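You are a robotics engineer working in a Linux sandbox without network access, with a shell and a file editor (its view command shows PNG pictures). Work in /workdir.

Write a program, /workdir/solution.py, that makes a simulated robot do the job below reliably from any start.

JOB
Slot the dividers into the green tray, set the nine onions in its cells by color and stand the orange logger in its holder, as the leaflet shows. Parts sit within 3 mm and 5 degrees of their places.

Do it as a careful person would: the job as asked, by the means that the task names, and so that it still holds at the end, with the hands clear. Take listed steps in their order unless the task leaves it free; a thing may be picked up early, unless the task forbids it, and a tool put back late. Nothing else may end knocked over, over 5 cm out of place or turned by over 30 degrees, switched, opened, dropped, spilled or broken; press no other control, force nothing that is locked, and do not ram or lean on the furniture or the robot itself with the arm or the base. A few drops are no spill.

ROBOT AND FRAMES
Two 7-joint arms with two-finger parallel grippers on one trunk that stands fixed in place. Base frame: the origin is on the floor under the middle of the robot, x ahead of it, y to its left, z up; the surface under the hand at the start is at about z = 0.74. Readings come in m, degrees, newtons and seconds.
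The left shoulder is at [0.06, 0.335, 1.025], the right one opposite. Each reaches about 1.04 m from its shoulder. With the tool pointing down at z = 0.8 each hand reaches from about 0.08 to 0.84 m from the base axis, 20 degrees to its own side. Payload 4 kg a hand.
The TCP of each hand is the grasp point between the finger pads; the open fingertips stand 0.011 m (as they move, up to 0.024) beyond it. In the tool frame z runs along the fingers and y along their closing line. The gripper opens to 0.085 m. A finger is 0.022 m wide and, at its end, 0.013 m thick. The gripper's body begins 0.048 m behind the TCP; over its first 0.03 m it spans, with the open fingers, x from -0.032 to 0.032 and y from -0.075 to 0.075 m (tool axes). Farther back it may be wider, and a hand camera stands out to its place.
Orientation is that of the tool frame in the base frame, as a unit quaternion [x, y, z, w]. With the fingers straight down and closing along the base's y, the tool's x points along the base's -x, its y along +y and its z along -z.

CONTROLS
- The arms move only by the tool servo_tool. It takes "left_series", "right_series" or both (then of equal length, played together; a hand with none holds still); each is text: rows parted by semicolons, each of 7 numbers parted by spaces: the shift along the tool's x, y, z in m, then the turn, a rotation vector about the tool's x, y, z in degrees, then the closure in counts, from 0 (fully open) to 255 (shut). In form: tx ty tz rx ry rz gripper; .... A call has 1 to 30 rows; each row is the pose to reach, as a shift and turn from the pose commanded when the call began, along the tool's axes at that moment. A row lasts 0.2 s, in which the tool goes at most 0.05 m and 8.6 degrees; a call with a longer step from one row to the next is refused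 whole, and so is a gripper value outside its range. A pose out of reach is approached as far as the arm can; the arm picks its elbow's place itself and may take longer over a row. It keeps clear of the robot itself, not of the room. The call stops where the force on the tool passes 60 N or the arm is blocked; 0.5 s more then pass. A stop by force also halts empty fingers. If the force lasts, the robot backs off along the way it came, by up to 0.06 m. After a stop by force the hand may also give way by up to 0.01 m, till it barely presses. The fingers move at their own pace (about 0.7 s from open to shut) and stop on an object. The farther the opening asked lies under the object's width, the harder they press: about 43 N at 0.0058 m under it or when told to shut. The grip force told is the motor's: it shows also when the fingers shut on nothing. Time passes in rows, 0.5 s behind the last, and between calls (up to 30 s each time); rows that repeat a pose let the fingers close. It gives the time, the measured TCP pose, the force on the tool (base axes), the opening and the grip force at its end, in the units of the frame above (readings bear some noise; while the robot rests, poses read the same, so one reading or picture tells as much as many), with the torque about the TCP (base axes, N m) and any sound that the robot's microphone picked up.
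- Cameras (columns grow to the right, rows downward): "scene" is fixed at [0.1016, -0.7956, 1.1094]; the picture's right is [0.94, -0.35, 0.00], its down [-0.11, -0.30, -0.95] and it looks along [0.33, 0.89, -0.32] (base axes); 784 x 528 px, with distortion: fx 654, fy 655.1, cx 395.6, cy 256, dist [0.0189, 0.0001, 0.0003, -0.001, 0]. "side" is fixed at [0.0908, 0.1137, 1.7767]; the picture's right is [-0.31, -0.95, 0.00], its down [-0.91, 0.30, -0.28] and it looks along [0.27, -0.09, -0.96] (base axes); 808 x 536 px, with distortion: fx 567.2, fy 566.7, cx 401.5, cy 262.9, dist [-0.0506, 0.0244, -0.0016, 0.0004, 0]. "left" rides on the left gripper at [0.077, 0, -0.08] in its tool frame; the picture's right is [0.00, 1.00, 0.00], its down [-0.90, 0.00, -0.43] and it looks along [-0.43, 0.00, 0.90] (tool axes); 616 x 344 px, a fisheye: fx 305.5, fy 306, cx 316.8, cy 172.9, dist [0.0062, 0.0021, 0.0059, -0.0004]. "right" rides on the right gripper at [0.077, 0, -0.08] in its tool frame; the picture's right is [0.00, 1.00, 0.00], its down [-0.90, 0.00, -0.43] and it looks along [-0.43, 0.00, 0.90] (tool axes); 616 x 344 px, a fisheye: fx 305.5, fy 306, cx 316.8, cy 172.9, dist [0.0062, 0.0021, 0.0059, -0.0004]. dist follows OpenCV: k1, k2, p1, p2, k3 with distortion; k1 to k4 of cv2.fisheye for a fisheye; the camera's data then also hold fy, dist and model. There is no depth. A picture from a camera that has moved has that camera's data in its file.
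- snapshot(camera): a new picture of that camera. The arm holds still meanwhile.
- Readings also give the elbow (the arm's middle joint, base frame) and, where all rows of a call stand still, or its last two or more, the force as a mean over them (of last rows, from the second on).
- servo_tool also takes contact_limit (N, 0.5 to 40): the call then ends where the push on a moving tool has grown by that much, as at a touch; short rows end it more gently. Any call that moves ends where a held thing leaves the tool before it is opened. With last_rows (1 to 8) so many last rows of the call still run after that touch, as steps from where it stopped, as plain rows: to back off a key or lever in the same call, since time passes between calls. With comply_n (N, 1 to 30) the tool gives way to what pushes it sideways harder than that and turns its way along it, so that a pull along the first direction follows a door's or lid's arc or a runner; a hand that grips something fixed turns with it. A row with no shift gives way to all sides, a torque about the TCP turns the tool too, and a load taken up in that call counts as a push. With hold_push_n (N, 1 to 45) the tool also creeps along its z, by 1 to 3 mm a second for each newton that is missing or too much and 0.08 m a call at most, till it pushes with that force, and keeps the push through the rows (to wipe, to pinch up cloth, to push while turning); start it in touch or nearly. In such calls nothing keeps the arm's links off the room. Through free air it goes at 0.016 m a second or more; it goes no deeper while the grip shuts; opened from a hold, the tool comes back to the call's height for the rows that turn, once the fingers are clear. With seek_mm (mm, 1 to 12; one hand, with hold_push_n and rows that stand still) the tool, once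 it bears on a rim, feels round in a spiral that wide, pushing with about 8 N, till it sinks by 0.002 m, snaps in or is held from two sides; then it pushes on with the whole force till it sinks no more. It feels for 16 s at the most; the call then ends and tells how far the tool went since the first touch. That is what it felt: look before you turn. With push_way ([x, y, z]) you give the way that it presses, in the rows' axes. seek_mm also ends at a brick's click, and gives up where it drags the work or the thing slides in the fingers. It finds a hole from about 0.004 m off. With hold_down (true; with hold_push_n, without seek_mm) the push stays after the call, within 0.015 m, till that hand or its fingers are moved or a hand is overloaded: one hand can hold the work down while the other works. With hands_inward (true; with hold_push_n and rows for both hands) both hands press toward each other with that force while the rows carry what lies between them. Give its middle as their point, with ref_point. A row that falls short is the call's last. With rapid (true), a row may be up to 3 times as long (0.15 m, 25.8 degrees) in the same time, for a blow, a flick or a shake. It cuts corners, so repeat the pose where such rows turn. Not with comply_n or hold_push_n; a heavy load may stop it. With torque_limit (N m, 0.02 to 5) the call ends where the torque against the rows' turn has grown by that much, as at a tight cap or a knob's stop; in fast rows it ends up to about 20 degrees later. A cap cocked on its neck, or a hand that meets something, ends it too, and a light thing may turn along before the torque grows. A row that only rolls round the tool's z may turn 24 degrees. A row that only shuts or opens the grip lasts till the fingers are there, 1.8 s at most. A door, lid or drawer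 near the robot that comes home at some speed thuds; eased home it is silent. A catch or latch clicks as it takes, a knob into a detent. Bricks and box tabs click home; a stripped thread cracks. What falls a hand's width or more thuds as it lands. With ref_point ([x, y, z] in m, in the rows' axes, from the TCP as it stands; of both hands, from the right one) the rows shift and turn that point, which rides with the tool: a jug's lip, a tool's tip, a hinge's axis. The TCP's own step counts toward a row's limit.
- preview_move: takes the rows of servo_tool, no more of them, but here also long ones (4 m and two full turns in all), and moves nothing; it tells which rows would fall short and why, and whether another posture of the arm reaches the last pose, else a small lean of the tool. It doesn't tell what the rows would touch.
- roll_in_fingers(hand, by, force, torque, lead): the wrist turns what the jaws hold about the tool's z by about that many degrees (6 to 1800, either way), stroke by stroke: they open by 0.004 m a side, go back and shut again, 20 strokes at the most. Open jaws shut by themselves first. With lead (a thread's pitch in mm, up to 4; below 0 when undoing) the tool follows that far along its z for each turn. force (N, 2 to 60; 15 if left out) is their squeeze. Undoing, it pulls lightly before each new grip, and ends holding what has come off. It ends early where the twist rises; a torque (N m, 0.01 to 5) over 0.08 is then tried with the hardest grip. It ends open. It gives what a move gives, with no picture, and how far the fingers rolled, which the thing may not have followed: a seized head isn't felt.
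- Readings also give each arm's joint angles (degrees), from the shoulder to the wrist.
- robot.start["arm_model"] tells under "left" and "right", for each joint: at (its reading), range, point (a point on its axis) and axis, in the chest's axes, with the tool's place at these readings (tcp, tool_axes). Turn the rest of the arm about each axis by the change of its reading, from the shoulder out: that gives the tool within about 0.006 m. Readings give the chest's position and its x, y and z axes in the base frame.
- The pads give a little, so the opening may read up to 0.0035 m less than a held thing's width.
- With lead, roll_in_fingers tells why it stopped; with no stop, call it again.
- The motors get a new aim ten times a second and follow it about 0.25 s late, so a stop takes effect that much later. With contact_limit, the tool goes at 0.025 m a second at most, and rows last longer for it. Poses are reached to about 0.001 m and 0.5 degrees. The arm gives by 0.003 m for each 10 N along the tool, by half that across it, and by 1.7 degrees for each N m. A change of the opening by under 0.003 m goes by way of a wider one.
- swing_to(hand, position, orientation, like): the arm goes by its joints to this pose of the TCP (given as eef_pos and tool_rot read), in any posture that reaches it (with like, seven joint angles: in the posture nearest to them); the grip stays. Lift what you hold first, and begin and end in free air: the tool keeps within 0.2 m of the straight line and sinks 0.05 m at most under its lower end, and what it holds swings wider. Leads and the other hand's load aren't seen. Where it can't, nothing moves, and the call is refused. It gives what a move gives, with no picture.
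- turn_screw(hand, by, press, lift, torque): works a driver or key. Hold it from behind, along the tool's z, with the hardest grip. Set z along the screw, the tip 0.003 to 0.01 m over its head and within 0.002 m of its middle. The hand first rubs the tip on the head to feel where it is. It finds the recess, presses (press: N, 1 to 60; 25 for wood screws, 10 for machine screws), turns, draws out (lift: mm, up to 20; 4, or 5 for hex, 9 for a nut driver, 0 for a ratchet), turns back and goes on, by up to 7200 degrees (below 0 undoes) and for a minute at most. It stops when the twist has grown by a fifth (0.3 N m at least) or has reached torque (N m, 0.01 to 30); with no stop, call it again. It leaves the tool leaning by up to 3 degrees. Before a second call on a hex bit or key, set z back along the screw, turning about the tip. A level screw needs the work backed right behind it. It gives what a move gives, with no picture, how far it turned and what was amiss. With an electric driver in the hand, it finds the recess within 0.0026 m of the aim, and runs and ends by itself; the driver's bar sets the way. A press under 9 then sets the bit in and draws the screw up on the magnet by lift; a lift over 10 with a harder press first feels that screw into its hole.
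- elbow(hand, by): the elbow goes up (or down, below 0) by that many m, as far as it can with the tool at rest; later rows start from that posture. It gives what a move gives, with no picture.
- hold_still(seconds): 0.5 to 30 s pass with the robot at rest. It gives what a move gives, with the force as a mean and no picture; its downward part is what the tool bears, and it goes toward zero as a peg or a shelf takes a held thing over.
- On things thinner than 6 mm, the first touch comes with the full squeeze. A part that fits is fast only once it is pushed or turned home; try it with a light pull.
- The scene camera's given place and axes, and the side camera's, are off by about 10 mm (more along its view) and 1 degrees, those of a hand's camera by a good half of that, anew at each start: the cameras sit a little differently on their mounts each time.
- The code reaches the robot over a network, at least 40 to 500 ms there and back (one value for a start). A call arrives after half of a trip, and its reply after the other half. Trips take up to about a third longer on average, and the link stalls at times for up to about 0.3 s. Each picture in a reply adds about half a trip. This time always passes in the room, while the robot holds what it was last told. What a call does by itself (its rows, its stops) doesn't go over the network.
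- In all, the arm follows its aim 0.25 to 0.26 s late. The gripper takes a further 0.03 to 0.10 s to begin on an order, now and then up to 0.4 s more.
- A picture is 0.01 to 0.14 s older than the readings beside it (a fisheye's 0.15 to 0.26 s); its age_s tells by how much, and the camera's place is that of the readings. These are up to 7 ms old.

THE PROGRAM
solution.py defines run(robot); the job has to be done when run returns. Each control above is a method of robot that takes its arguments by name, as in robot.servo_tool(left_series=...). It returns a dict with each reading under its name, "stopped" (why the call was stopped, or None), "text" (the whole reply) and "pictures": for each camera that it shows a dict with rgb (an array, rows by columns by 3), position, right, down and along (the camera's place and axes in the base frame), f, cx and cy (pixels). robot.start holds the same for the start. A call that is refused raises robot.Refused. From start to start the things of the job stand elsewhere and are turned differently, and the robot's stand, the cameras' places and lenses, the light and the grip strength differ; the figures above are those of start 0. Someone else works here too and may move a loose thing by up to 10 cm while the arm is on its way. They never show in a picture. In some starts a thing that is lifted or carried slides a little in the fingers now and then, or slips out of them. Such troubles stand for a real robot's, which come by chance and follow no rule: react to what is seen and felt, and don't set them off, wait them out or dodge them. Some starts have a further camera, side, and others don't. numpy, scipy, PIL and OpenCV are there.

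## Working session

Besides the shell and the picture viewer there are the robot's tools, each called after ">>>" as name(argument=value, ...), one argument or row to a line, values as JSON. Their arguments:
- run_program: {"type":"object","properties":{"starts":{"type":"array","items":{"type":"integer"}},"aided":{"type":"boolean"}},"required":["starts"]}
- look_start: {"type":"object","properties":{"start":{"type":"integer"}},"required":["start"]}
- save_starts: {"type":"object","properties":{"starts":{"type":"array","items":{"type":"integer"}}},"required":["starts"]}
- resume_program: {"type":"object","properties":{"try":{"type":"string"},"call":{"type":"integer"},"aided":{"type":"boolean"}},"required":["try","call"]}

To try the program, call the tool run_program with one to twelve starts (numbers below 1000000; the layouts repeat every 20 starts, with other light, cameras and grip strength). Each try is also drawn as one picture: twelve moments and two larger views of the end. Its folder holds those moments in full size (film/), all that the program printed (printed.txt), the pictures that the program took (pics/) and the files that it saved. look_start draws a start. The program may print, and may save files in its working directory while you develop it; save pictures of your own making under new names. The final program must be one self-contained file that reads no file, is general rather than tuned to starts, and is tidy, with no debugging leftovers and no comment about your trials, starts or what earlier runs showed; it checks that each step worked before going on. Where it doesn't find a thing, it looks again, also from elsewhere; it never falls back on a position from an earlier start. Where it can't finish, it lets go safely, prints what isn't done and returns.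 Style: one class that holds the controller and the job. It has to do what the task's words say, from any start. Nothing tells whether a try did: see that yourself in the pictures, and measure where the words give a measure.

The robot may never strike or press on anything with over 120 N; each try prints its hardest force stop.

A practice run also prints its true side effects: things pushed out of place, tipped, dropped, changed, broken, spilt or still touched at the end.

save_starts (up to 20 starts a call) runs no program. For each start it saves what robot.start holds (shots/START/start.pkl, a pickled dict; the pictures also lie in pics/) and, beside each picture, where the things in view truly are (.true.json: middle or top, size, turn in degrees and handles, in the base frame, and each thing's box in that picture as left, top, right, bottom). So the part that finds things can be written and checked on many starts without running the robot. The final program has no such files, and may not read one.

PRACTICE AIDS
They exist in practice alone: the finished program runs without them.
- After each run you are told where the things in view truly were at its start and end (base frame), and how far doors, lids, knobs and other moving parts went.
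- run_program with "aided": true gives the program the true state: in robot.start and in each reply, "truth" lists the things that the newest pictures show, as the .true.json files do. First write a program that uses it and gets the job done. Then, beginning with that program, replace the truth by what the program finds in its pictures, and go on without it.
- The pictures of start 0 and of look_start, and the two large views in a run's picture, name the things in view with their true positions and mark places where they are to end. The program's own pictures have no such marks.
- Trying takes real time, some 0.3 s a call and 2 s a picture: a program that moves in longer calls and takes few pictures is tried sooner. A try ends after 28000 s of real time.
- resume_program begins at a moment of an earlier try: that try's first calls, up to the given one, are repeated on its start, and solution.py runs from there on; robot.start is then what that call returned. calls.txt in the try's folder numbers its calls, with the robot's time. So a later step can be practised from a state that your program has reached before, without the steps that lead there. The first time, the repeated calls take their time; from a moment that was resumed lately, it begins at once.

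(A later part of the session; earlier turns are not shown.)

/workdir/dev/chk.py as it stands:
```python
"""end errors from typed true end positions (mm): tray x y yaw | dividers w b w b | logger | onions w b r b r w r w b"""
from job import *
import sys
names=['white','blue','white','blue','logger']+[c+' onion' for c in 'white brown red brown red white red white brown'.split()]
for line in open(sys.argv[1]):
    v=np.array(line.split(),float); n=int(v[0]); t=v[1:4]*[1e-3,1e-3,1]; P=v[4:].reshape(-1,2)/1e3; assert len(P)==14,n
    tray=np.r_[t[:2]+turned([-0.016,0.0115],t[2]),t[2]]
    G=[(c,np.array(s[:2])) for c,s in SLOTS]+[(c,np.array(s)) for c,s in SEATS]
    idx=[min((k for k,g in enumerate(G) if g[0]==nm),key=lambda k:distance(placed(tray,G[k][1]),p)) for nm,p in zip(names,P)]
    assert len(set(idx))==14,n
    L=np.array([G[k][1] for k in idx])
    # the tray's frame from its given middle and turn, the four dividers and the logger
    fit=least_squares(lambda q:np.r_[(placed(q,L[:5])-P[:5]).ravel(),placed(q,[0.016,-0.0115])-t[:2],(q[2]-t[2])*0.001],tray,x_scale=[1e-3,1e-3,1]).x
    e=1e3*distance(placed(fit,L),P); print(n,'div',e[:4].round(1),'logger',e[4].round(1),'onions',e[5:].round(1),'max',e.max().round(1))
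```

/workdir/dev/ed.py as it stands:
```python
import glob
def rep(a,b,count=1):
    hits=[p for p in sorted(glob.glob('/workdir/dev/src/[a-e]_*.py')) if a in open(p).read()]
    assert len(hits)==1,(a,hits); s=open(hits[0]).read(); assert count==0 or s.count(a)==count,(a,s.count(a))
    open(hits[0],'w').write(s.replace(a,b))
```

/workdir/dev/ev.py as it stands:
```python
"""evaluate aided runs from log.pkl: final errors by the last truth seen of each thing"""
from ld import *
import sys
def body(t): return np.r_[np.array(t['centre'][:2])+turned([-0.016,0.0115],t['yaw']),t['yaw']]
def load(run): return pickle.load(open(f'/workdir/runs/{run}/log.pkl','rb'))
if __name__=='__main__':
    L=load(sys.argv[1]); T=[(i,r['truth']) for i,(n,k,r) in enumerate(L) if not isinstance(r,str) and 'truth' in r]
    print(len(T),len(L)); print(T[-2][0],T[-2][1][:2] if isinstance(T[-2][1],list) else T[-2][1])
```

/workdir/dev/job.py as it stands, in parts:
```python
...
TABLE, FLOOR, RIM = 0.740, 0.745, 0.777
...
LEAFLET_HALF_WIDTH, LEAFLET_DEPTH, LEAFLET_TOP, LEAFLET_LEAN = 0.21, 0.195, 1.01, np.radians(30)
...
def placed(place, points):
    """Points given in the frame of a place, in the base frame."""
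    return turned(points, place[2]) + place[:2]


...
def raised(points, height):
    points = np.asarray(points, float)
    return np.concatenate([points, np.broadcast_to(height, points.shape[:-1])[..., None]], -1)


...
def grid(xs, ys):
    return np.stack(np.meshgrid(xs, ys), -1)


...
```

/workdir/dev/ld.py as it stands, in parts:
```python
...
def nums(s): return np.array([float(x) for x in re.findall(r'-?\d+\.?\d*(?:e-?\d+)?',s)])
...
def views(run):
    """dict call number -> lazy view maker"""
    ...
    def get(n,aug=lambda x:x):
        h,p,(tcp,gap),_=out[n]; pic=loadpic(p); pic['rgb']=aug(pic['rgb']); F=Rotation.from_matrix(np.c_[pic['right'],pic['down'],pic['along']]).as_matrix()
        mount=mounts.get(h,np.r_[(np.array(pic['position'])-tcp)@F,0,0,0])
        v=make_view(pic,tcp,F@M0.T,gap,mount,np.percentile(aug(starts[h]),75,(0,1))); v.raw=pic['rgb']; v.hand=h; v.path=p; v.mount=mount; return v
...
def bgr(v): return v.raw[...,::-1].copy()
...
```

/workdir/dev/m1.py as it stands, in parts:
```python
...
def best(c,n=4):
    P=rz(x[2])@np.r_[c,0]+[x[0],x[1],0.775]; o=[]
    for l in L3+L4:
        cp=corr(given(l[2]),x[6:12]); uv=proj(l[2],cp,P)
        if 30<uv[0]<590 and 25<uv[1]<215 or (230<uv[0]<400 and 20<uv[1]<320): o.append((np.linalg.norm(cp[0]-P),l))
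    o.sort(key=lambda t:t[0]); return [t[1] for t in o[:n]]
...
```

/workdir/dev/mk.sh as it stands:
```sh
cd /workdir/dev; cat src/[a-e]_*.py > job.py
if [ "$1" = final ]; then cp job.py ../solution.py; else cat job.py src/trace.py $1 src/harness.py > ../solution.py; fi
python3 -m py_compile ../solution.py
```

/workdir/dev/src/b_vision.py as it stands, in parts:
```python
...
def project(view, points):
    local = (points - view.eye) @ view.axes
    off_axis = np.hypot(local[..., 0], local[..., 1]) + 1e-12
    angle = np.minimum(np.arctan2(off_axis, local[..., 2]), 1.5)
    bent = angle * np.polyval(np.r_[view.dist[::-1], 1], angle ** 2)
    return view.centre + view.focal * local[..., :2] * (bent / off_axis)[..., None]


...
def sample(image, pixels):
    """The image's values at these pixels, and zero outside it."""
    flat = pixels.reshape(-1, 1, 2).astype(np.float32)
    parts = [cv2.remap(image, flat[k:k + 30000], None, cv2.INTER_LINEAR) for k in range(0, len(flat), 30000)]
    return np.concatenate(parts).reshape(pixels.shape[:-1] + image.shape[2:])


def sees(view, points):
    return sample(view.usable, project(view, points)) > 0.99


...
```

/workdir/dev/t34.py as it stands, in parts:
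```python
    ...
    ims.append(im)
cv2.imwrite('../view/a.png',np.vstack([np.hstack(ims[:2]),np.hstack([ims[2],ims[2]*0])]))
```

View /workdir/view/a.png

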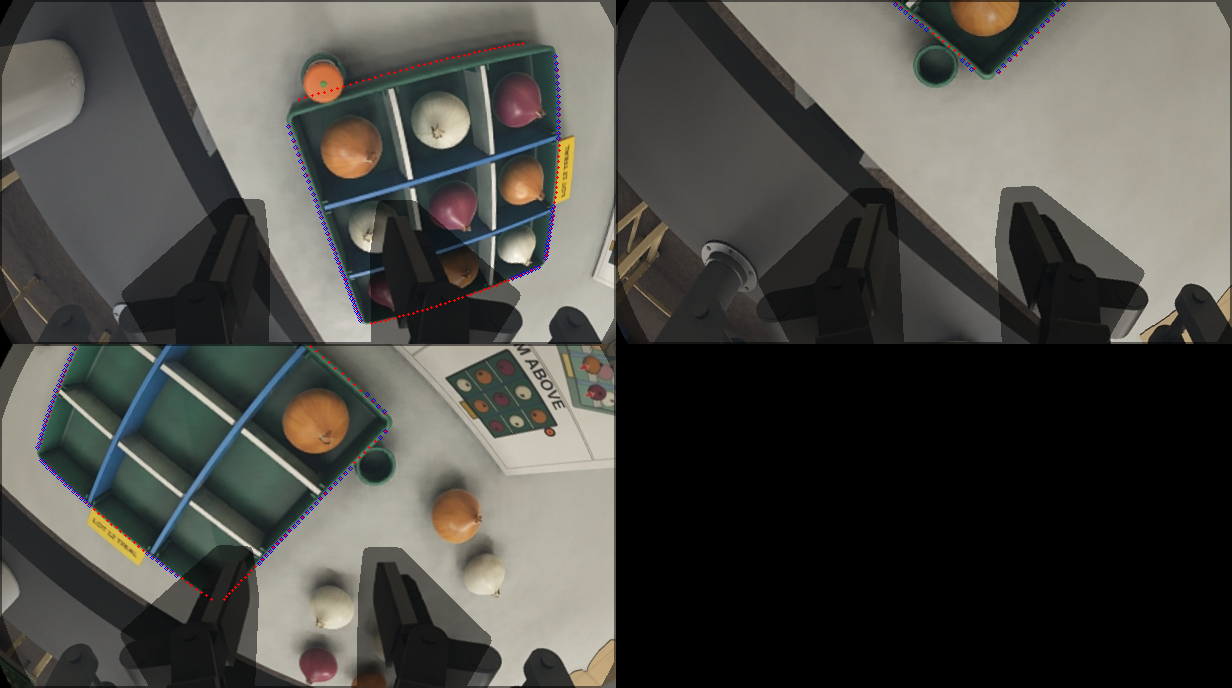

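```bash
cd /workdir/dev; export OMP_NUM_THREADS=1; cat > t36.py <<'E'
from ev import *
ims=[]
runs=sorted(glob.glob('../runs/021_*'))+sorted(glob.glob('../runs/020_*'))+sorted(glob.glob('../runs/019_*'))
for run in runs:
    run=os.path.basename(run); out,get=views(run); tr=open(f'../runs/{run}/trace.txt').read()
    lf=nums(re.findall(r'= fit_leaflet\(.*-> (.*)',tr)[-1])[:3]
    g=grid(np.linspace(0.131-0.055,0.131+0.055,176),np.linspace(0.055+0.05,0.055-0.05,160))
    P=raised(placed(lf,g*[1,np.sin(LEAFLET_LEAN)]),TABLE+g[...,1]*np.cos(LEAFLET_LEAN)); best=(0,None)
    for n in list(out)[:16]:
        v=get(n)
        if sees(v,P[20:-20:8,20:-20:8]).all():
            a=cv2.contourArea(project(v,P[[0,0,-1,-1],[0,-1,-1,0]]).astype(np.float32))
            if a>best[0]: best=(a,v)
    im=np.zeros((160,176,3),np.uint8) if best[1] is None else sample(bgr(best[1]),project(best[1],P))
    cv2.putText(im,run[9:],(2,12),0,.45,(0,0,255)); ims.append(im)
cv2.imwrite('../view/a.png',np.vstack([np.hstack(ims[k:k+7]) for k in range(0,28,7)]))
E
timeout 550 python3 t36.py
```

```text
(no output)
```

View /workdir/view/a.png

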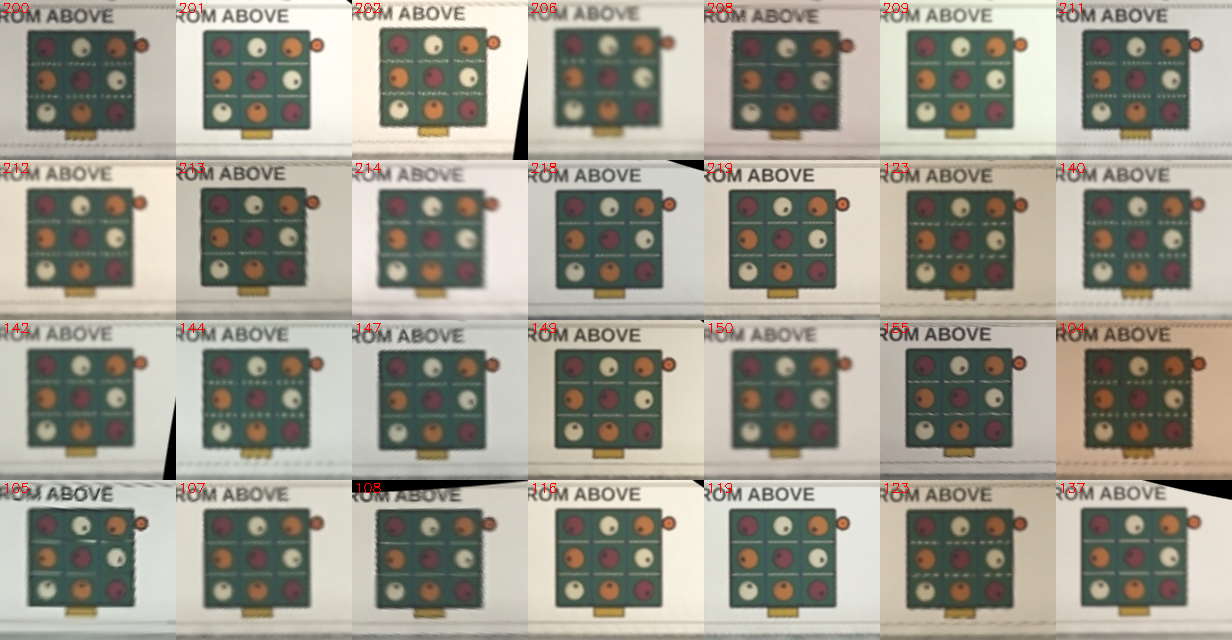

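```bash
cd /workdir/dev; python3 - <<'E'
from ed import rep
rep("Slots the dividers into the trial tray,","Slots the dividers into the green tray,")
E
sh mk.sh final; cd ..; wc -l solution.py; grep -n -i -E 'truth|open\(|pickle|trial|debug|print\(|aided|todo' solution.py; echo; grep -n '#' solution.py | cut -c1-150; grep -c '^class ' solution.py; python3 dev/unused.py 2>/dev/null; sed -n '/^def hide_leaflet/,/^def strongest/p' solution.py | head -8; sed -n '/^def counts/,/^class/p;/def forget/,/# Gripping/p' solution.py; grep -n -B3 -E '^def (tool_axes|make_view)' solution.py
```

```text
1303 solution.py
1290:            print('Not done: the dividers are not all in, and the onions and the logger are not set; %s.' % fault)
1296:                    print('Not done: the %s at %.0f, %.0f mm in the tray; %s.' % (name, 1000 * x, 1000 * y, fault))
1299:            print('Not done: the hands are not clear; %s.' % fault)

33:# The trays printed on the leaflet: across it, up its slope, half their width and half their height.
37:# How far an onion may seem off its place when it has just been set, and at the last look.
39:# The slots and the cup hold their things closer than these can be measured.
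52:# The yaws in the tray's frame that put the fingers in the corners of a cell.
54:# The hand and wrist as balls: x, y, z in the tool's axes, and radius.
58:# How far a half open hand stays within these balls.
60:# The corners of the gripper's body, the camera and the wrist that come nearest to the table.
65:# The leaflet's steps, with places in the tray: the dividers, the onions from the back row on, the logger.
72:# Hue, its tolerance and the least saturation, in pictures balanced on the table's grey.
659:    # Moving
810:    # Looking
904:    # Gripping
1005:    # Dividers
1098:    # Onions and logger
1242:    # The job
1
def hide_leaflet(view, leaflet):
    """Masks the leaflet out of the view, so that its print is not taken for things."""
    lines = sight_lines(view, grid(np.arange(view.rgb.shape[1]), np.arange(view.rgb.shape[0])))
    normal = np.r_[turned([0, np.cos(LEAFLET_LEAN)], leaflet[2]), -np.sin(LEAFLET_LEAN)]
    lengths = (np.r_[leaflet[:2], TABLE] - view.eye) @ normal / (lines @ normal + 1e-9)
    hits = view.eye + lengths[..., None] * lines
    view.usable[(lengths > 0) & (abs(relative(leaflet, hits[..., :2])[..., 0]) < LEAFLET_HALF_WIDTH)
                & (hits[..., 2] > TABLE) & (hits[..., 2] < LEAFLET_TOP)] = 0
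def counts(gap):
    return int(round(np.clip(255 * (1 - gap / 0.085), 0, 255)))


class Job:
    def forget(self, spot):
        self.things = [thing for thing in self.things if distance(thing.spot, spot) > 0.025]

    # Gripping
141-    return np.interp(gap, [0.022, 0.0485, 0.065, 0.085], [0.024, 0.0211, 0.0175, 0.011])
142-
143-
144:def make_view(picture, tcp, tool, gap, mount, cast):
--
579-                found.append(thing_at('logger', place[:2], TABLE, lying=place[2]))
580-    return found
581-
582:def tool_axes(yaw, pitch):
```

>>> run_program(
  starts=[303,324,345,367,390,415,436,457,480,509,533,554],
)

```text
start 303: the program ran to its end; ended at 765 s after 398 calls; force stops 0; side effects: none; picture: runs/022_start303/film.png
truly, at the start (base frame, m): trial tray middle [0.354, 0.13, 0.758], turned -94.0 degrees; white divider middle [0.354, 0.398, 0.766], turned -29.0 degrees; blue divider middle [0.389, 0.461, 0.766], turned -29.0 degrees; white divider middle [0.337, 0.366, 0.766], turned -29.0 degrees; blue divider middle [0.371, 0.43, 0.766], turned -29.0 degrees; humidity logger middle [0.525, 0.221, 0.769], turned -90.0 degrees; small white onion middle [0.392, -0.182, 0.761], turned -94.0 degrees; small brown onion middle [0.565, -0.21, 0.762], turned -76.0 degrees; small red onion middle [0.302, -0.093, 0.761], turned 116.0 degrees; small brown onion middle [0.533, 0.013, 0.762], turned 8.0 degrees; small red onion middle [0.276, -0.205, 0.761], turned 133.0 degrees; small white onion middle [0.525, -0.091, 0.761], turned 124.0 degrees; small red onion middle [0.516, -0.293, 0.761], turned -119.0 degrees; small white onion middle [0.437, -0.087, 0.761], turned 139.0 degrees; small brown onion middle [0.373, -0.253,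 0.762], turned 69.0 degrees; leaflet middle [0.718, 0.141, 0.873], turned -83.0 degrees
truly, at the end (base frame, m): trial tray middle [0.355, 0.126, 0.758], turned -94.0 degrees; white divider middle [0.405, 0.138, 0.761], turned -94.0 degrees; blue divider middle [0.364, 0.101, 0.761], turned -4.0 degrees; white divider middle [0.33, 0.144, 0.761], turned -94.0 degrees; blue divider middle [0.371, 0.181, 0.761], turned -4.0 degrees; humidity logger middle [0.435, -0.002, 0.774], turned -140.0 degrees; small white onion middle [0.361, 0.06, 0.766], turned -80.0 degrees; small brown onion middle [0.374, 0.221, 0.767], turned -49.0 degrees; small red onion middle [0.287, 0.067, 0.766], turned 103.0 degrees; small brown onion middle [0.436, 0.056, 0.767], turned -7.0 degrees; small red onion middle [0.446, 0.215, 0.766], turned 157.0 degrees; small white onion middle [0.44, 0.135, 0.766], turned 119.0 degrees; small red onion middle [0.367, 0.141, 0.766], turned -92.0 degrees; small white onion middle [0.3, 0.226, 0.766], turned 146.0 degrees; small brown onion middle [0.293, 0.147, 0.767], turned 96.0 degrees; brown mailer left inner wall middle [0.363, -0.556, 0.741], turned to 0.0 degrees (shut 90.0, open 0.0)
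truly, parts that move: brown mailer left inner wall turns from 90 (shut) to 0 (open) degrees: 0 at the start, 0 to 0 on the way, 0 at the end

start 324: the program ran to its end; ended at 767 s after 397 calls; force stops 0; side effects: none; picture: runs/022_start324/film.png
truly, at the start (base frame, m): trial tray middle [0.37, 0.119, 0.758], turned 174.0 degrees; white divider middle [0.379, 0.361, 0.766], turned 24.0 degrees; blue divider middle [0.349, 0.427, 0.766], turned 24.0 degrees; white divider middle [0.394, 0.328, 0.766], turned 24.0 degrees; blue divider middle [0.364, 0.394, 0.766], turned 24.0 degrees; humidity logger middle [0.583, 0.346, 0.769], turned 30.0 degrees; small white onion middle [0.4, -0.188, 0.761], turned 104.0 degrees; small brown onion middle [0.454, -0.269, 0.762], turned -102.0 degrees; small red onion middle [0.293, -0.074, 0.761], turned 121.0 degrees; small brown onion middle [0.478, -0.108, 0.762], turned 31.0 degrees; small red onion middle [0.26, -0.246, 0.761], turned 85.0 degrees; small white onion middle [0.548, -0.206, 0.761], turned -70.0 degrees; small red onion middle [0.326, -0.232, 0.761], turned 179.0 degrees; small white onion middle [0.385, -0.092, 0.761], turned 143.0 degrees; small brown onion middle [0.253, -0.157, 0.762], turned 54.0 degrees; leaflet middle [0.729, 0.044, 0.873], turned -92.0 degrees
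truly, at the end (base frame, m): trial tray middle [0.372, 0.116, 0.758], turned 174.0 degrees; white divider middle [0.391, 0.141, 0.761], turned -6.0 degrees; blue divider middle [0.347, 0.108, 0.761], turned -96.0 degrees; white divider middle [0.383, 0.066, 0.761], turned -6.0 degrees; blue divider middle [0.426, 0.1, 0.761], turned -96.0 degrees; humidity logger middle [0.241, 0.039, 0.774], turned -11.0 degrees; small white onion middle [0.309, 0.112, 0.766], turned 110.0 degrees; small brown onion middle [0.394, 0.177, 0.767], turned -69.0 degrees; small red onion middle [0.458, 0.022, 0.766], turned 126.0 degrees; small brown onion middle [0.466, 0.094, 0.767], turned 26.0 degrees; small red onion middle [0.387, 0.104, 0.766], turned 60.0 degrees; small white onion middle [0.473, 0.169, 0.766], turned 3.0 degrees; small red onion middle [0.315, 0.186, 0.766], turned -176.0 degrees; small white onion middle [0.379, 0.03, 0.766], turned 138.0 degrees; small brown onion middle [0.299, 0.039, 0.767], turned 68.0 degrees; brown mailer left inner wall middle [0.363, -0.556, 0.741], turned to 0.0 degrees (shut 90.0, open 0.0)
truly, parts that move: brown mailer left inner wall turns from 90 (shut) to 0 (open) degrees: 0 at the start, 0 to 0 on the way, 0 at the end

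start 345: the program ran to its end; ended at 858 s after 418 calls; force stops 0; side effects: none; picture: runs/022_start345/film.png
truly, at the start (base frame, m): trial tray middle [0.355, 0.16, 0.758], turned -87.0 degrees; white divider middle [0.347, 0.425, 0.766], turned -15.0 degrees; blue divider middle [0.366, 0.495, 0.766], turned -15.0 degrees; white divider middle [0.337, 0.39, 0.766], turned -15.0 degrees; blue divider middle [0.356, 0.46, 0.766], turned -15.0 degrees; humidity logger middle [0.517, 0.303, 0.769], turned -17.0 degrees; small white onion middle [0.39, -0.137, 0.761], turned -139.0 degrees; small brown onion middle [0.459, -0.283, 0.762], turned -126.0 degrees; small red onion middle [0.269, -0.075, 0.761], turned 150.0 degrees; small brown onion middle [0.452, -0.041, 0.762], turned 4.0 degrees; small red onion middle [0.285, -0.338, 0.761], turned 90.0 degrees; small white onion middle [0.548, -0.144, 0.761], turned 127.0 degrees; small red onion middle [0.359, -0.28, 0.761], turned -7.0 degrees; small white onion middle [0.357, -0.042, 0.761], turned -83.0 degrees; small brown onion middle [0.301, -0.208, 0.762], turned 74.0 degrees; leaflet middle [0.732, 0.26, 0.873], turned -101.0 degrees
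truly, at the end (base frame, m): trial tray middle [0.357, 0.155, 0.758], turned -87.0 degrees; white divider middle [0.33, 0.169, 0.761], turned -87.0 degrees; blue divider middle [0.37, 0.132, 0.761], turned 3.0 degrees; white divider middle [0.404, 0.174, 0.761], turned -87.0 degrees; blue divider middle [0.365, 0.211, 0.761], turned 3.0 degrees; humidity logger middle [0.454, 0.039, 0.774], turned -67.0 degrees; small white onion middle [0.44, 0.177, 0.766], turned -117.0 degrees; small brown onion middle [0.293, 0.166, 0.767], turned -92.0 degrees; small red onion middle [0.366, 0.171, 0.766], turned 173.0 degrees; small brown onion middle [0.446, 0.096, 0.767], turned 6.0 degrees; small red onion middle [0.297, 0.088, 0.766], turned 122.0 degrees; small white onion middle [0.289, 0.247, 0.766], turned 151.0 degrees; small red onion middle [0.436, 0.255, 0.766], turned 15.0 degrees; small white onion middle [0.371, 0.093, 0.766], turned -70.0 degrees; small brown onion middle [0.361, 0.252, 0.767], turned 107.0 degrees; brown mailer left inner wall middle [0.363, -0.556, 0.741], turned to 0.0 degrees (shut 90.0, open 0.0)
truly, parts that move: brown mailer left inner wall turns from 90 (shut) to 0 (open) degrees: 0 at the start, 0 to 0 on the way, 0 at the end

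start 367: the program ran to its end; ended at 858 s after 437 calls; force stops 0; side effects: none; picture: runs/022_start367/film.png
truly, at the start (base frame, m): trial tray middle [0.538, 0.11, 0.758], turned -87.0 degrees; white divider middle [0.495, 0.366, 0.766], turned 5.0 degrees; blue divider middle [0.489, 0.438, 0.766], turned 5.0 degrees; white divider middle [0.499, 0.33, 0.766], turned 5.0 degrees; blue divider middle [0.492, 0.402, 0.766], turned 5.0 degrees; humidity logger middle [0.777, 0.331, 0.769], turned -133.0 degrees; small white onion middle [0.436, -0.218, 0.761], turned -118.0 degrees; small brown onion middle [0.574, -0.302, 0.762], turned -96.0 degrees; small red onion middle [0.38, -0.103, 0.761], turned -151.0 degrees; small brown onion middle [0.545, -0.09, 0.762], turned -8.0 degrees; small red onion middle [0.454, -0.402, 0.761], turned 169.0 degrees; small white onion middle [0.666, -0.153, 0.761], turned 176.0 degrees; small red onion middle [0.386, -0.313, 0.761], turned -26.0 degrees; small white onion middle [0.469, -0.108, 0.761], turned 65.0 degrees; small brown onion middle [0.356, -0.198, 0.762], turned 90.0 degrees; wooden comb stand middle [0.494, 0.384, 0.75], turned -85.0 degrees
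truly, at the end (base frame, m): trial tray middle [0.54, 0.107, 0.758], turned -87.0 degrees; white divider middle [0.587, 0.125, 0.761], turned -87.0 degrees; blue divider middle [0.552, 0.083, 0.761], turned 3.0 degrees; white divider middle [0.513, 0.121, 0.761], turned -87.0 degrees; blue divider middle [0.547, 0.163, 0.761], turned 4.0 degrees; humidity logger middle [0.637, -0.009, 0.774], turned -173.0 degrees; small white onion middle [0.472, 0.199, 0.766], turned -95.0 degrees; small brown onion middle [0.476, 0.118, 0.767], turned -52.0 degrees; small red onion middle [0.619, 0.207, 0.766], turned -140.0 degrees; small brown onion middle [0.629, 0.048, 0.767], turned -5.0 degrees; small red onion middle [0.479, 0.038, 0.766], turned -137.0 degrees; small white onion middle [0.555, 0.043, 0.766], turned -180.0 degrees; small red onion middle [0.551, 0.122, 0.766], turned 18.0 degrees; small white onion middle [0.624, 0.128, 0.766], turned 77.0 degrees; small brown onion middle [0.544, 0.203, 0.767], turned 113.0 degrees; driver module middle [0.414, 0.621, 0.764], turned -90.0 degrees
truly, parts that move: brown mailer left inner wall turns from 90 (shut) to 0 (open) degrees: 0 at the start, 0 to 0 on the way, 0 at the end

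start 390: the program ran to its end; ended at 1055 s after 437 calls; force stops 0; side effects: none; picture: runs/022_start390/film.png
truly, at the start (base frame, m): trial tray middle [0.538, 0.129, 0.758], turned -91.0 degrees; white divider middle [0.5, 0.409, 0.766], turned 31.0 degrees; blue divider middle [0.462, 0.47, 0.766], turned 31.0 degrees; white divider middle [0.519, 0.378, 0.766], turned 31.0 degrees; blue divider middle [0.481, 0.439, 0.766], turned 31.0 degrees; humidity logger middle [0.701, 0.46, 0.769], turned 48.0 degrees; small white onion middle [0.473, -0.167, 0.761], turned -101.0 degrees; small brown onion middle [0.607, -0.23, 0.762], turned -72.0 degrees; small red onion middle [0.391, -0.067, 0.761], turned 143.0 degrees; small brown onion middle [0.597, -0.069, 0.762], turned 5.0 degrees; small red onion middle [0.358, -0.329, 0.761], turned 117.0 degrees; small white onion middle [0.633, -0.148, 0.761], turned 92.0 degrees; small red onion middle [0.518, -0.275, 0.761], turned 44.0 degrees; small white onion middle [0.482, -0.066, 0.761], turned 143.0 degrees; small brown onion middle [0.388, -0.151, 0.762], turned 153.0 degrees; wooden comb stand middle [0.491, 0.424, 0.75], turned -59.0 degrees
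truly, at the end (base frame, m): trial tray middle [0.54, 0.126, 0.758], turned -92.0 degrees; white divider middle [0.588, 0.14, 0.761], turned -92.0 degrees; blue divider middle [0.55, 0.101, 0.761], turned -2.0 degrees; white divider middle [0.514, 0.142, 0.761], turned -92.0 degrees; blue divider middle [0.553, 0.181, 0.761], turned -2.0 degrees; humidity logger middle [0.627, 0.001, 0.774], turned -4.0 degrees; small white onion middle [0.626, 0.14, 0.766], turned -93.0 degrees; small brown onion middle [0.478, 0.144, 0.767], turned -43.0 degrees; small red onion middle [0.629, 0.218, 0.766], turned -128.0 degrees; small brown onion middle [0.624, 0.06, 0.767], turned 2.0 degrees; small red onion middle [0.475, 0.063, 0.766], turned -125.0 degrees; small white onion middle [0.55, 0.061, 0.766], turned 112.0 degrees; small red onion middle [0.552, 0.141, 0.766], turned 73.0 degrees; small white onion middle [0.481, 0.223, 0.766], turned 144.0 degrees; small brown onion middle [0.552, 0.221, 0.767], turned 171.0 degrees; brown mailer left front ear middle [0.377, -0.636, 0.741], turned to -0.0 degrees (shut 90.0, open 0.0)
truly, parts that move: brown mailer left front ear turns from 90 (shut) to 0 (open) degrees: -0 at the start, -0 to -0 on the way, -0 at the end

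start 415: the program ran to its end; ended at 1165 s after 566 calls; force stops 0; side effects: none; picture: runs/022_start415/film.png
truly, at the start (base frame, m): trial tray middle [0.442, 0.135, 0.758], turned 171.0 degrees; white divider middle [0.454, 0.39, 0.766], turned -3.0 degrees; blue divider middle [0.458, 0.461, 0.766], turned -3.0 degrees; white divider middle [0.452, 0.354, 0.766], turned -3.0 degrees; blue divider middle [0.456, 0.426, 0.766], turned -3.0 degrees; humidity logger middle [0.677, 0.467, 0.769], turned -82.0 degrees; small white onion middle [0.451, -0.164, 0.761], turned -7.0 degrees; small brown onion middle [0.524, -0.277, 0.762], turned -104.0 degrees; small red onion middle [0.356, -0.081, 0.761], turned 11.0 degrees; small brown onion middle [0.61, -0.06, 0.762], turned 7.0 degrees; small red onion middle [0.485, -0.373, 0.761], turned -10.0 degrees; small white onion middle [0.541, -0.145, 0.761], turned 25.0 degrees; small red onion middle [0.437, -0.295, 0.761], turned -42.0 degrees; small white onion middle [0.461, -0.048, 0.761], turned 86.0 degrees; small brown onion middle [0.295, -0.202, 0.762], turned -139.0 degrees; wooden comb stand middle [0.455, 0.408, 0.75], turned -93.0 degrees
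truly, at the end (base frame, m): trial tray middle [0.446, 0.131, 0.758], turned 171.0 degrees; white divider middle [0.465, 0.154, 0.761], turned -9.0 degrees; blue divider middle [0.42, 0.124, 0.761], turned -99.0 degrees; white divider middle [0.454, 0.082, 0.761], turned -9.0 degrees; blue divider middle [0.5, 0.111, 0.761], turned -99.0 degrees; humidity logger middle [0.311, 0.062, 0.774], turned 148.0 degrees; small white onion middle [0.55, 0.177, 0.766], turned -15.0 degrees; small brown onion middle [0.539, 0.104, 0.767], turned -75.0 degrees; small red onion middle [0.527, 0.031, 0.766], turned 2.0 degrees; small brown onion middle [0.369, 0.058, 0.767], turned -12.0 degrees; small red onion middle [0.46, 0.118, 0.766], turned 40.0 degrees; small white onion middle [0.38, 0.13, 0.766], turned 6.0 degrees; small red onion middle [0.392, 0.203, 0.766], turned -13.0 degrees; small white onion middle [0.448, 0.045, 0.766], turned 87.0 degrees; small brown onion middle [0.471, 0.189, 0.767], turned -128.0 degrees; driver module middle [0.364, 0.671, 0.764], turned -90.0 degrees
truly, parts that move: brown mailer left inner wall turns from 90 (shut) to 0 (open) degrees: 0 at the start, 0 to 0 on the way, 0 at the end

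start 436: the program ran to its end; ended at 1053 s after 437 calls; force stops 0; side effects: none; picture: runs/022_start436/film.png
truly, at the start (base frame, m): trial tray middle [0.504, 0.124, 0.758], turned -1.0 degrees; white divider middle [0.452, 0.355, 0.766], turned -13.0 degrees; blue divider middle [0.468, 0.425, 0.766], turned -13.0 degrees; white divider middle [0.444, 0.32, 0.766], turned -13.0 degrees; blue divider middle [0.46, 0.39, 0.766], turned -13.0 degrees; humidity logger middle [0.598, 0.311, 0.769], turned -174.0 degrees; small white onion middle [0.461, -0.154, 0.761], turned -177.0 degrees; small brown onion middle [0.528, -0.319, 0.762], turned -88.0 degrees; small red onion middle [0.36, -0.053, 0.761], turned 141.0 degrees; small brown onion middle [0.565, -0.118, 0.762], turned 4.0 degrees; small red onion middle [0.336, -0.285, 0.761], turned 92.0 degrees; small white onion middle [0.539, -0.197, 0.761], turned -124.0 degrees; small red onion middle [0.449, -0.31, 0.761], turned 51.0 degrees; small white onion middle [0.529, -0.051, 0.761], turned 1.0 degrees; small brown onion middle [0.36, -0.202, 0.762], turned 50.0 degrees; wooden comb stand middle [0.456, 0.373, 0.75], turned -103.0 degrees
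truly, at the end (base frame, m): trial tray middle [0.507, 0.119, 0.758], turned -1.0 degrees; white divider middle [0.491, 0.093, 0.761], turned -1.0 degrees; blue divider middle [0.532, 0.129, 0.761], turned -91.0 degrees; white divider middle [0.492, 0.166, 0.761], turned -1.0 degrees; blue divider middle [0.452, 0.13, 0.761], turned -91.0 degrees; humidity logger middle [0.63, 0.208, 0.774], turned 166.0 degrees; small white onion middle [0.493, 0.204, 0.766], turned -176.0 degrees; small brown onion middle [0.492, 0.056, 0.767], turned -122.0 degrees; small red onion middle [0.49, 0.13, 0.766], turned 142.0 degrees; small brown onion middle [0.573, 0.203, 0.767], turned -6.0 degrees; small red onion middle [0.572, 0.055, 0.766], turned 129.0 degrees; small white onion middle [0.41, 0.057, 0.766], turned -96.0 degrees; small red onion middle [0.412, 0.206, 0.766], turned 99.0 degrees; small white onion middle [0.57, 0.128, 0.766], turned -9.0 degrees; small brown onion middle [0.412, 0.131, 0.767], turned 80.0 degrees; driver module middle [0.364, 0.621, 0.764], turned -90.0 degrees
truly, parts that move: brown mailer left inner wall turns from 90 (shut) to 0 (open) degrees: 0 at the start, 0 to 0 on the way, 0 at the end

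start 457: the program ran to its end; ended at 973 s after 438 calls; force stops 0; side effects: none; picture: runs/022_start457/film.png
truly, at the start (base frame, m): trial tray middle [0.45, 0.075, 0.758], turned -91.0 degrees; white divider middle [0.484, 0.305, 0.766], turned 6.0 degrees; blue divider middle [0.476, 0.376, 0.766], turned 6.0 degrees; white divider middle [0.488, 0.269, 0.766], turned 6.0 degrees; blue divider middle [0.48, 0.34, 0.766], turned 6.0 degrees; humidity logger middle [0.627, 0.196, 0.769], turned -143.0 degrees; small white onion middle [0.474, -0.236, 0.761], turned -122.0 degrees; small brown onion middle [0.564, -0.295, 0.762], turned -104.0 degrees; small red onion middle [0.383, -0.118, 0.761], turned 157.0 degrees; small brown onion middle [0.589, -0.116, 0.762], turned -13.0 degrees; small red onion middle [0.367, -0.298, 0.761], turned -99.0 degrees; small white onion middle [0.642, -0.21, 0.761], turned 172.0 degrees; small red onion middle [0.447, -0.374, 0.761], turned -83.0 degrees; small white onion middle [0.509, -0.112, 0.761], turned 157.0 degrees; small brown onion middle [0.381, -0.208, 0.762], turned -55.0 degrees; leaflet middle [0.765, 0.09, 0.873], turned -91.0 degrees
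truly, at the end (base frame, m): trial tray middle [0.452, 0.071, 0.758], turned -92.0 degrees; white divider middle [0.426, 0.088, 0.761], turned -92.0 degrees; blue divider middle [0.462, 0.046, 0.761], turned -2.0 degrees; white divider middle [0.501, 0.085, 0.761], turned -92.0 degrees; blue divider middle [0.465, 0.126, 0.761], turned -2.0 degrees; humidity logger middle [0.538, -0.053, 0.774], turned -143.0 degrees; small white onion middle [0.538, 0.084, 0.766], turned -93.0 degrees; small brown onion middle [0.466, 0.166, 0.767], turned -65.0 degrees; small red onion middle [0.462, 0.086, 0.766], turned 166.0 degrees; small brown onion middle [0.389, 0.089, 0.767], turned -24.0 degrees; small red onion middle [0.541, 0.163, 0.766], turned -83.0 degrees; small white onion middle [0.461, 0.006, 0.766], turned 121.0 degrees; small red onion middle [0.388, 0.01, 0.766], turned 49.0 degrees; small white onion middle [0.393, 0.169, 0.766], turned 166.0 degrees; small brown onion middle [0.536, 0.004, 0.767], turned -37.0 degrees; driver module middle [0.414, 0.621, 0.764], turned -90.0 degrees
truly, parts that move: brown mailer left inner wall turns from 90 (shut) to 0 (open) degrees: 0 at the start, 0 to 0 on the way, 0 at the end

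start 480: the program ran to its end; ended at 987 s after 490 calls; force stops 0; side effects: none; picture: runs/022_start480/film.png
truly, at the start (base frame, m): trial tray middle [0.398, 0.107, 0.758], turned 88.0 degrees; white divider middle [0.374, 0.356, 0.766], turned -16.0 degrees; blue divider middle [0.393, 0.426, 0.766], turned -16.0 degrees; white divider middle [0.364, 0.322, 0.766], turned -16.0 degrees; blue divider middle [0.383, 0.391, 0.766], turned -16.0 degrees; humidity logger middle [0.528, 0.33, 0.769], turned 43.0 degrees; small white onion middle [0.386, -0.232, 0.761], turned -94.0 degrees; small brown onion middle [0.49, -0.328, 0.762], turned -83.0 degrees; small red onion middle [0.292, -0.09, 0.761], turned -109.0 degrees; small brown onion middle [0.496, -0.097, 0.762], turned -11.0 degrees; small red onion middle [0.267, -0.35, 0.761], turned -101.0 degrees; small white onion middle [0.502, -0.182, 0.761], turned 119.0 degrees; small red onion middle [0.392, -0.312, 0.761], turned -81.0 degrees; small white onion middle [0.386, -0.109, 0.761], turned 173.0 degrees; small brown onion middle [0.278, -0.202, 0.762], turned 48.0 degrees; leaflet middle [0.752, 0.022, 0.873], turned -93.0 degrees
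truly, at the end (base frame, m): trial tray middle [0.401, 0.105, 0.758], turned 88.0 degrees; white divider middle [0.352, 0.091, 0.761], turned -92.0 degrees; blue divider middle [0.391, 0.129, 0.761], turned -2.0 degrees; white divider middle [0.426, 0.088, 0.761], turned -92.0 degrees; blue divider middle [0.388, 0.05, 0.761], turned -2.0 degrees; humidity logger middle [0.315, 0.23, 0.774], turned -7.0 degrees; small white onion middle [0.46, 0.007, 0.766], turned -75.0 degrees; small brown onion middle [0.463, 0.088, 0.767], turned -44.0 degrees; small red onion middle [0.314, 0.011, 0.766], turned -92.0 degrees; small brown onion middle [0.32, 0.172, 0.767], turned -14.0 degrees; small red onion middle [0.389, 0.09, 0.766], turned 122.0 degrees; small white onion middle [0.315, 0.092, 0.766], turned 126.0 degrees; small red onion middle [0.466, 0.167, 0.766], turned -41.0 degrees; small white onion middle [0.392, 0.171, 0.766], turned 179.0 degrees; small brown onion middle [0.386, 0.01, 0.767], turned 75.0 degrees; air nozzle middle [0.369, 0.621, 0.763], turned 180.0 degrees
truly, parts that move: brown mailer left inner wall turns from 90 (shut) to 0 (open) degrees: 0 at the start, 0 to 0 on the way, 0 at the end

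start 509: the program ran to its end; ended at 1036 s after 507 calls; force stops 0; side effects: none; picture: runs/022_start509/film.png
truly, at the start (base frame, m): trial tray middle [0.404, 0.114, 0.758], turned -171.0 degrees; white divider middle [0.422, 0.345, 0.766], turned 17.0 degrees; blue divider middle [0.401, 0.414, 0.766], turned 17.0 degrees; white divider middle [0.432, 0.31, 0.766], turned 17.0 degrees; blue divider middle [0.411, 0.379, 0.766], turned 17.0 degrees; humidity logger middle [0.589, 0.304, 0.769], turned 146.0 degrees; small white onion middle [0.391, -0.229, 0.761], turned -97.0 degrees; small brown onion middle [0.472, -0.234, 0.762], turned -108.0 degrees; small red onion middle [0.266, -0.108, 0.761], turned 147.0 degrees; small brown onion middle [0.474, -0.146, 0.762], turned 27.0 degrees; small red onion middle [0.326, -0.381, 0.761], turned -120.0 degrees; small white onion middle [0.639, -0.229, 0.761], turned 73.0 degrees; small red onion middle [0.406, -0.397, 0.761], turned 63.0 degrees; small white onion middle [0.361, -0.129, 0.761], turned 155.0 degrees; small brown onion middle [0.305, -0.214, 0.762], turned 66.0 degrees; wooden comb stand middle [0.417, 0.362, 0.75], turned -73.0 degrees
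truly, at the end (base frame, m): trial tray middle [0.407, 0.111, 0.758], turned -171.0 degrees; white divider middle [0.419, 0.139, 0.761], turned 9.0 degrees; blue divider middle [0.385, 0.097, 0.761], turned -81.0 degrees; white divider middle [0.43, 0.066, 0.761], turned 9.0 degrees; blue divider middle [0.464, 0.109, 0.761], turned -81.0 degrees; humidity logger middle [0.3, 0.004, 0.774], turned 146.0 degrees; small white onion middle [0.492, 0.189, 0.766], turned -60.0 degrees; small brown onion middle [0.357, 0.016, 0.767], turned -99.0 degrees; small red onion middle [0.514, 0.041, 0.766], turned 176.0 degrees; small brown onion middle [0.503, 0.115, 0.767], turned 65.0 degrees; small red onion middle [0.334, 0.163, 0.766], turned -136.0 degrees; small white onion middle [0.346, 0.091, 0.766], turned 121.0 degrees; small red onion middle [0.425, 0.103, 0.766], turned 131.0 degrees; small white onion middle [0.436, 0.029, 0.766], turned 174.0 degrees; small brown onion middle [0.414, 0.176, 0.767], turned 94.0 degrees; air nozzle middle [0.369, 0.621, 0.763], turned 180.0 degrees
truly, parts that move: brown mailer left inner wall turns from 90 (shut) to 0 (open) degrees: 0 at the start, 0 to 0 on the way, 0 at the end

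start 533: the program ran to its end; ended at 1347 s after 677 calls; force stops 0; side effects: none; picture: runs/022_start533/film.png
truly, at the start (base frame, m): trial tray middle [0.461, 0.096, 0.758], turned -94.0 degrees; white divider middle [0.53, 0.356, 0.766], turned 3.0 degrees; blue divider middle [0.526, 0.427, 0.766], turned 3.0 degrees; white divider middle [0.532, 0.32, 0.766], turned 3.0 degrees; blue divider middle [0.528, 0.391, 0.766], turned 3.0 degrees; humidity logger middle [0.77, 0.325, 0.769], turned -180.0 degrees; small white onion middle [0.405, -0.192, 0.761], turned 68.0 degrees; small brown onion middle [0.521, -0.279, 0.762], turned -108.0 degrees; small red onion middle [0.325, -0.146, 0.761], turned 150.0 degrees; small brown onion middle [0.558, -0.124, 0.762], turned -4.0 degrees; small red onion middle [0.31, -0.311, 0.761], turned 99.0 degrees; small white onion middle [0.534, -0.205, 0.761], turned -108.0 degrees; small red onion middle [0.412, -0.273, 0.761], turned -169.0 degrees; small white onion middle [0.409, -0.099, 0.761], turned 132.0 degrees; small brown onion middle [0.324, -0.231, 0.762], turned 64.0 degrees; wooden comb stand middle [0.529, 0.374, 0.75], turned -87.0 degrees
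truly, at the end (base frame, m): trial tray middle [0.459, 0.092, 0.758], turned -93.0 degrees; white divider middle [0.508, 0.105, 0.761], turned -94.0 degrees; blue divider middle [0.473, 0.147, 0.761], turned -3.0 degrees; white divider middle [0.434, 0.109, 0.761], turned -93.0 degrees; blue divider middle [0.469, 0.067, 0.761], turned -3.0 degrees; humidity logger middle [0.542, -0.035, 0.774], turned 10.0 degrees; small white onion middle [0.401, 0.191, 0.766], turned 84.0 degrees; small brown onion middle [0.54, 0.023, 0.767], turned -100.0 degrees; small red onion middle [0.471, 0.106, 0.766], turned 165.0 degrees; small brown onion middle [0.398, 0.112, 0.767], turned 2.0 degrees; small red onion middle [0.549, 0.182, 0.766], turned 124.0 degrees; small white onion middle [0.545, 0.103, 0.766], turned -120.0 degrees; small red onion middle [0.393, 0.032, 0.766], turned 126.0 degrees; small white onion middle [0.466, 0.027, 0.766], turned 137.0 degrees; small brown onion middle [0.476, 0.187, 0.767], turned 79.0 degrees; driver module middle [0.364, 0.621, 0.764], turned -90.0 degrees
truly, parts that move: brown mailer left inner wall turns from 90 (shut) to 0 (open) degrees: 0 at the start, 0 to 0 on the way, 0 at the end

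start 554: the program ran to its end; ended at 834 s after 436 calls; force stops 0; side effects: none; picture: runs/022_start554/film.png
truly, at the start (base frame, m): trial tray middle [0.41, 0.088, 0.758], turned 79.0 degrees; white divider middle [0.42, 0.369, 0.766], turned -21.0 degrees; blue divider middle [0.446, 0.436, 0.766], turned -21.0 degrees; white divider middle [0.407, 0.336, 0.766], turned -21.0 degrees; blue divider middle [0.433, 0.403, 0.766], turned -21.0 degrees; humidity logger middle [0.627, 0.257, 0.769], turned 131.0 degrees; small white onion middle [0.414, -0.192, 0.761], turned -98.0 degrees; small brown onion middle [0.476, -0.302, 0.762], turned -70.0 degrees; small red onion middle [0.32, -0.117, 0.761], turned 132.0 degrees; small brown onion middle [0.525, -0.123, 0.762], turned 12.0 degrees; small red onion middle [0.358, -0.285, 0.761], turned 60.0 degrees; small white onion middle [0.501, -0.203, 0.761], turned 162.0 degrees; small red onion middle [0.337, -0.399, 0.761], turned -125.0 degrees; small white onion middle [0.438, -0.119, 0.761], turned 137.0 degrees; small brown onion middle [0.341, -0.204, 0.762], turned -80.0 degrees; leaflet middle [0.67, -0.02, 0.873], turned -90.0 degrees
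truly, at the end (base frame, m): trial tray middle [0.411, 0.083, 0.758], turned 80.0 degrees; white divider middle [0.361, 0.076, 0.761], turned -100.0 degrees; blue divider middle [0.404, 0.109, 0.761], turned -10.0 degrees; white divider middle [0.433, 0.063, 0.761], turned -100.0 degrees; blue divider middle [0.389, 0.03, 0.761], turned -10.0 degrees; humidity logger middle [0.344, 0.22, 0.774], turned 2.0 degrees; small white onion middle [0.455, -0.023, 0.766], turned -23.0 degrees; small brown onion middle [0.471, 0.058, 0.767], turned -34.0 degrees; small red onion middle [0.484, 0.135, 0.766], turned 123.0 degrees; small brown onion middle [0.337, 0.162, 0.767], turned 111.0 degrees; small red onion middle [0.31, 0.005, 0.766], turned 69.0 degrees; small white onion middle [0.325, 0.083, 0.766], turned 161.0 degrees; small red onion middle [0.397, 0.07, 0.766], turned -85.0 degrees; small white onion middle [0.411, 0.149, 0.766], turned 135.0 degrees; small brown onion middle [0.382, -0.01, 0.767], turned -69.0 degrees; driver module middle [0.364, 0.621, 0.764], turned -90.0 degrees
truly, parts that move: brown mailer left inner wall turns from 90 (shut) to 0 (open) degrees: 0 at the start, 0 to 0 on the way, 0 at the end
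```

```bash
cd /workdir/dev; cat > end22.txt <<'E'
303 355 126 -94 405 138 364 101 330 144 371 181 435 -2 361 60 374 221 287 67 436 56 446 215 440 135 367 141 300 226 293 147
324 372 116 174 391 141 347 108 383 66 426 100 241 39 309 112 394 177 458 22 466 94 387 104 473 169 315 186 379 30 299 39
345 357 155 -87 330 169 370 132 404 174 365 211 454 39 440 177 293 166 366 171 446 96 297 88 289 247 436 255 371 93 361 252
367 540 107 -87 587 125 552 83 513 121 547 163 637 -9 472 199 476 118 619 207 629 48 479 38 555 43 551 122 624 128 544 203
390 540 126 -92 588 140 550 101 514 142 553 181 627 1 626 140 478 144 629 218 624 60 475 63 550 61 552 141 481 223 552 221
415 446 131 171 465 154 420 124 454 82 500 111 311 62 550 177 539 104 527 31 369 58 460 118 380 130 392 203 448 45 471 189
436 507 119 -1 491 93 532 129 492 166 452 130 630 208 493 204 492 56 490 130 573 203 572 55 410 57 412 206 570 128 412 131
457 452 71 -92 426 88 462 46 501 85 465 126 538 -53 538 84 466 166 462 86 389 89 541 163 461 6 388 10 393 169 536 4
480 401 105 88 352 91 391 129 426 88 388 50 315 230 460 7 463 88 314 11 320 172 389 90 315 92 466 167 392 171 386 10
509 407 111 -171 419 139 385 97 430 66 464 109 300 4 492 189 357 16 514 41 503 115 334 163 346 91 425 103 436 29 414 176
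533 459 92 -93 508 105 473 147 434 109 469 67 542 -35 401 191 540 23 471 106 398 112 549 182 545 103 393 32 466 27 476 187
554 411 83 80 361 76 404 109 433 63 389 30 344 220 455 -23 471 58 484 135 337 162 310 5 325 83 397 70 411 149 382 -10
E
python3 chk.py end22.txt; cd ../runs; wc -c 022_*/printed.txt | head -12 | awk '{printf "%s ",$1}'; echo; head -c 600 022_start533/calls.txt; echo; for r in 022_*; do echo $r $(grep -c . $r/calls.txt) $(grep -i -c 'left the tool' $r/calls.txt); done
```

```text
303 div [0.7 0.4 0.6 0.4] logger 0.7 onions [1.4 0.2 0.5 1.2 1.6 1.3 0.5 0.7 0.7] max 1.6
324 div [0.8 0.4 0.8 0.7] logger 0.3 onions [1.9 0.3 0.7 1.4 0.5 0.9 0.7 0.1 1. ] max 1.9
345 div [0.5 0.5 0.2 0.6] logger 0.5 onions [1.5 1.2 1.4 0.2 1.3 0.4 1.  1.6 1.5] max 1.6
367 div [0.6 0.5 0.1 0.5] logger 0.7 onions [1.  0.7 0.7 0.4 2.1 0.5 1.7 0.3 1. ] max 2.1
390 div [0.5 0.4 0.5 0.4] logger 0.4 onions [1.1 1.  1.7 1.2 0.4 0.8 0.6 1.3 1.7] max 1.7
415 div [0.7 0.3 0.9 0.8] logger 0.3 onions [1.1 0.9 0.8 0.6 0.4 0.9 0.8 0.4 1.8] max 1.8
436 div [0.4 0.6 0.8 0.4] logger 0.3 onions [0.9 1.  1.6 0.9 1.  1.2 1.6 2.  0.7] max 2.0
457 div [0.7 0.6 0.6 0.5] logger 0.9 onions [0.5 0.5 1.6 0.6 1.5 0.6 1.4 0.9 1. ] max 1.6
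480 div [0.3 0.6 0.2 0.6] logger 0.2 onions [0.3 1.2 1.9 2.  0.6 0.2 0.2 1.6 0.6] max 2.0
509 div [0.2 0.4 0.1 0.3] logger 0.2 onions [1.2 1.5 0.9 0.7 0.8 0.7 0.6 0.6 0.7] max 1.5
533 div [0.1 0.2 0.1 0.2] logger 0.3 onions [0.6 0.5 1.1 1.2 0.9 0.1 0.8 0.6 0.6] max 1.2
554 div [0.7 0.1 0.2 0.5] logger 0.4 onions [0.5 2.4 0.2 1.5 0.9 1.  0.5 0.8 0.9] max 2.4
0 0 0 0 0 0 0 0 0 0 0 0 
1 4.0 s servo_tool
2 7.5 s servo_tool
3 11.1 s servo_tool
4 11.2 s snapshot
5 13.6 s servo_tool
6 13.7 s snapshot
7 17.1 s servo_tool
8 17.2 s snapshot
9 20.2 s servo_tool
10 24.8 s servo_tool
11 24.8 s snapshot
12 27.3 s servo_tool
13 27.4 s snapshot
14 30.8 s servo_tool
15 30.8 s snapshot
16 38.6 s servo_tool
17 41.9 s servo_tool
18 44.9 s servo_tool
19 44.9 s snapshot
20 48.7 s servo_tool
21 48.7 s snapshot
22 50.7 s servo_tool
23 50.7 s snapshot
24 54.5 s servo_tool
25 54.6 s snapshot
26 60.6 s servo_tool
27 64.1 s servo_tool
28 64.2 s snapshot
29 68.0 s servo_tool
30 68.0 s snapshot
31 69
022_start303 398 0
022_start324 397 0
022_start345 418 0
022_start367 437 0
022_start390 437 0
022_start415 566 0
022_start436 437 0
022_start457 438 0
022_start480 490 0
022_start509 507 0
022_start533 677 0
022_start554 436 0
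```

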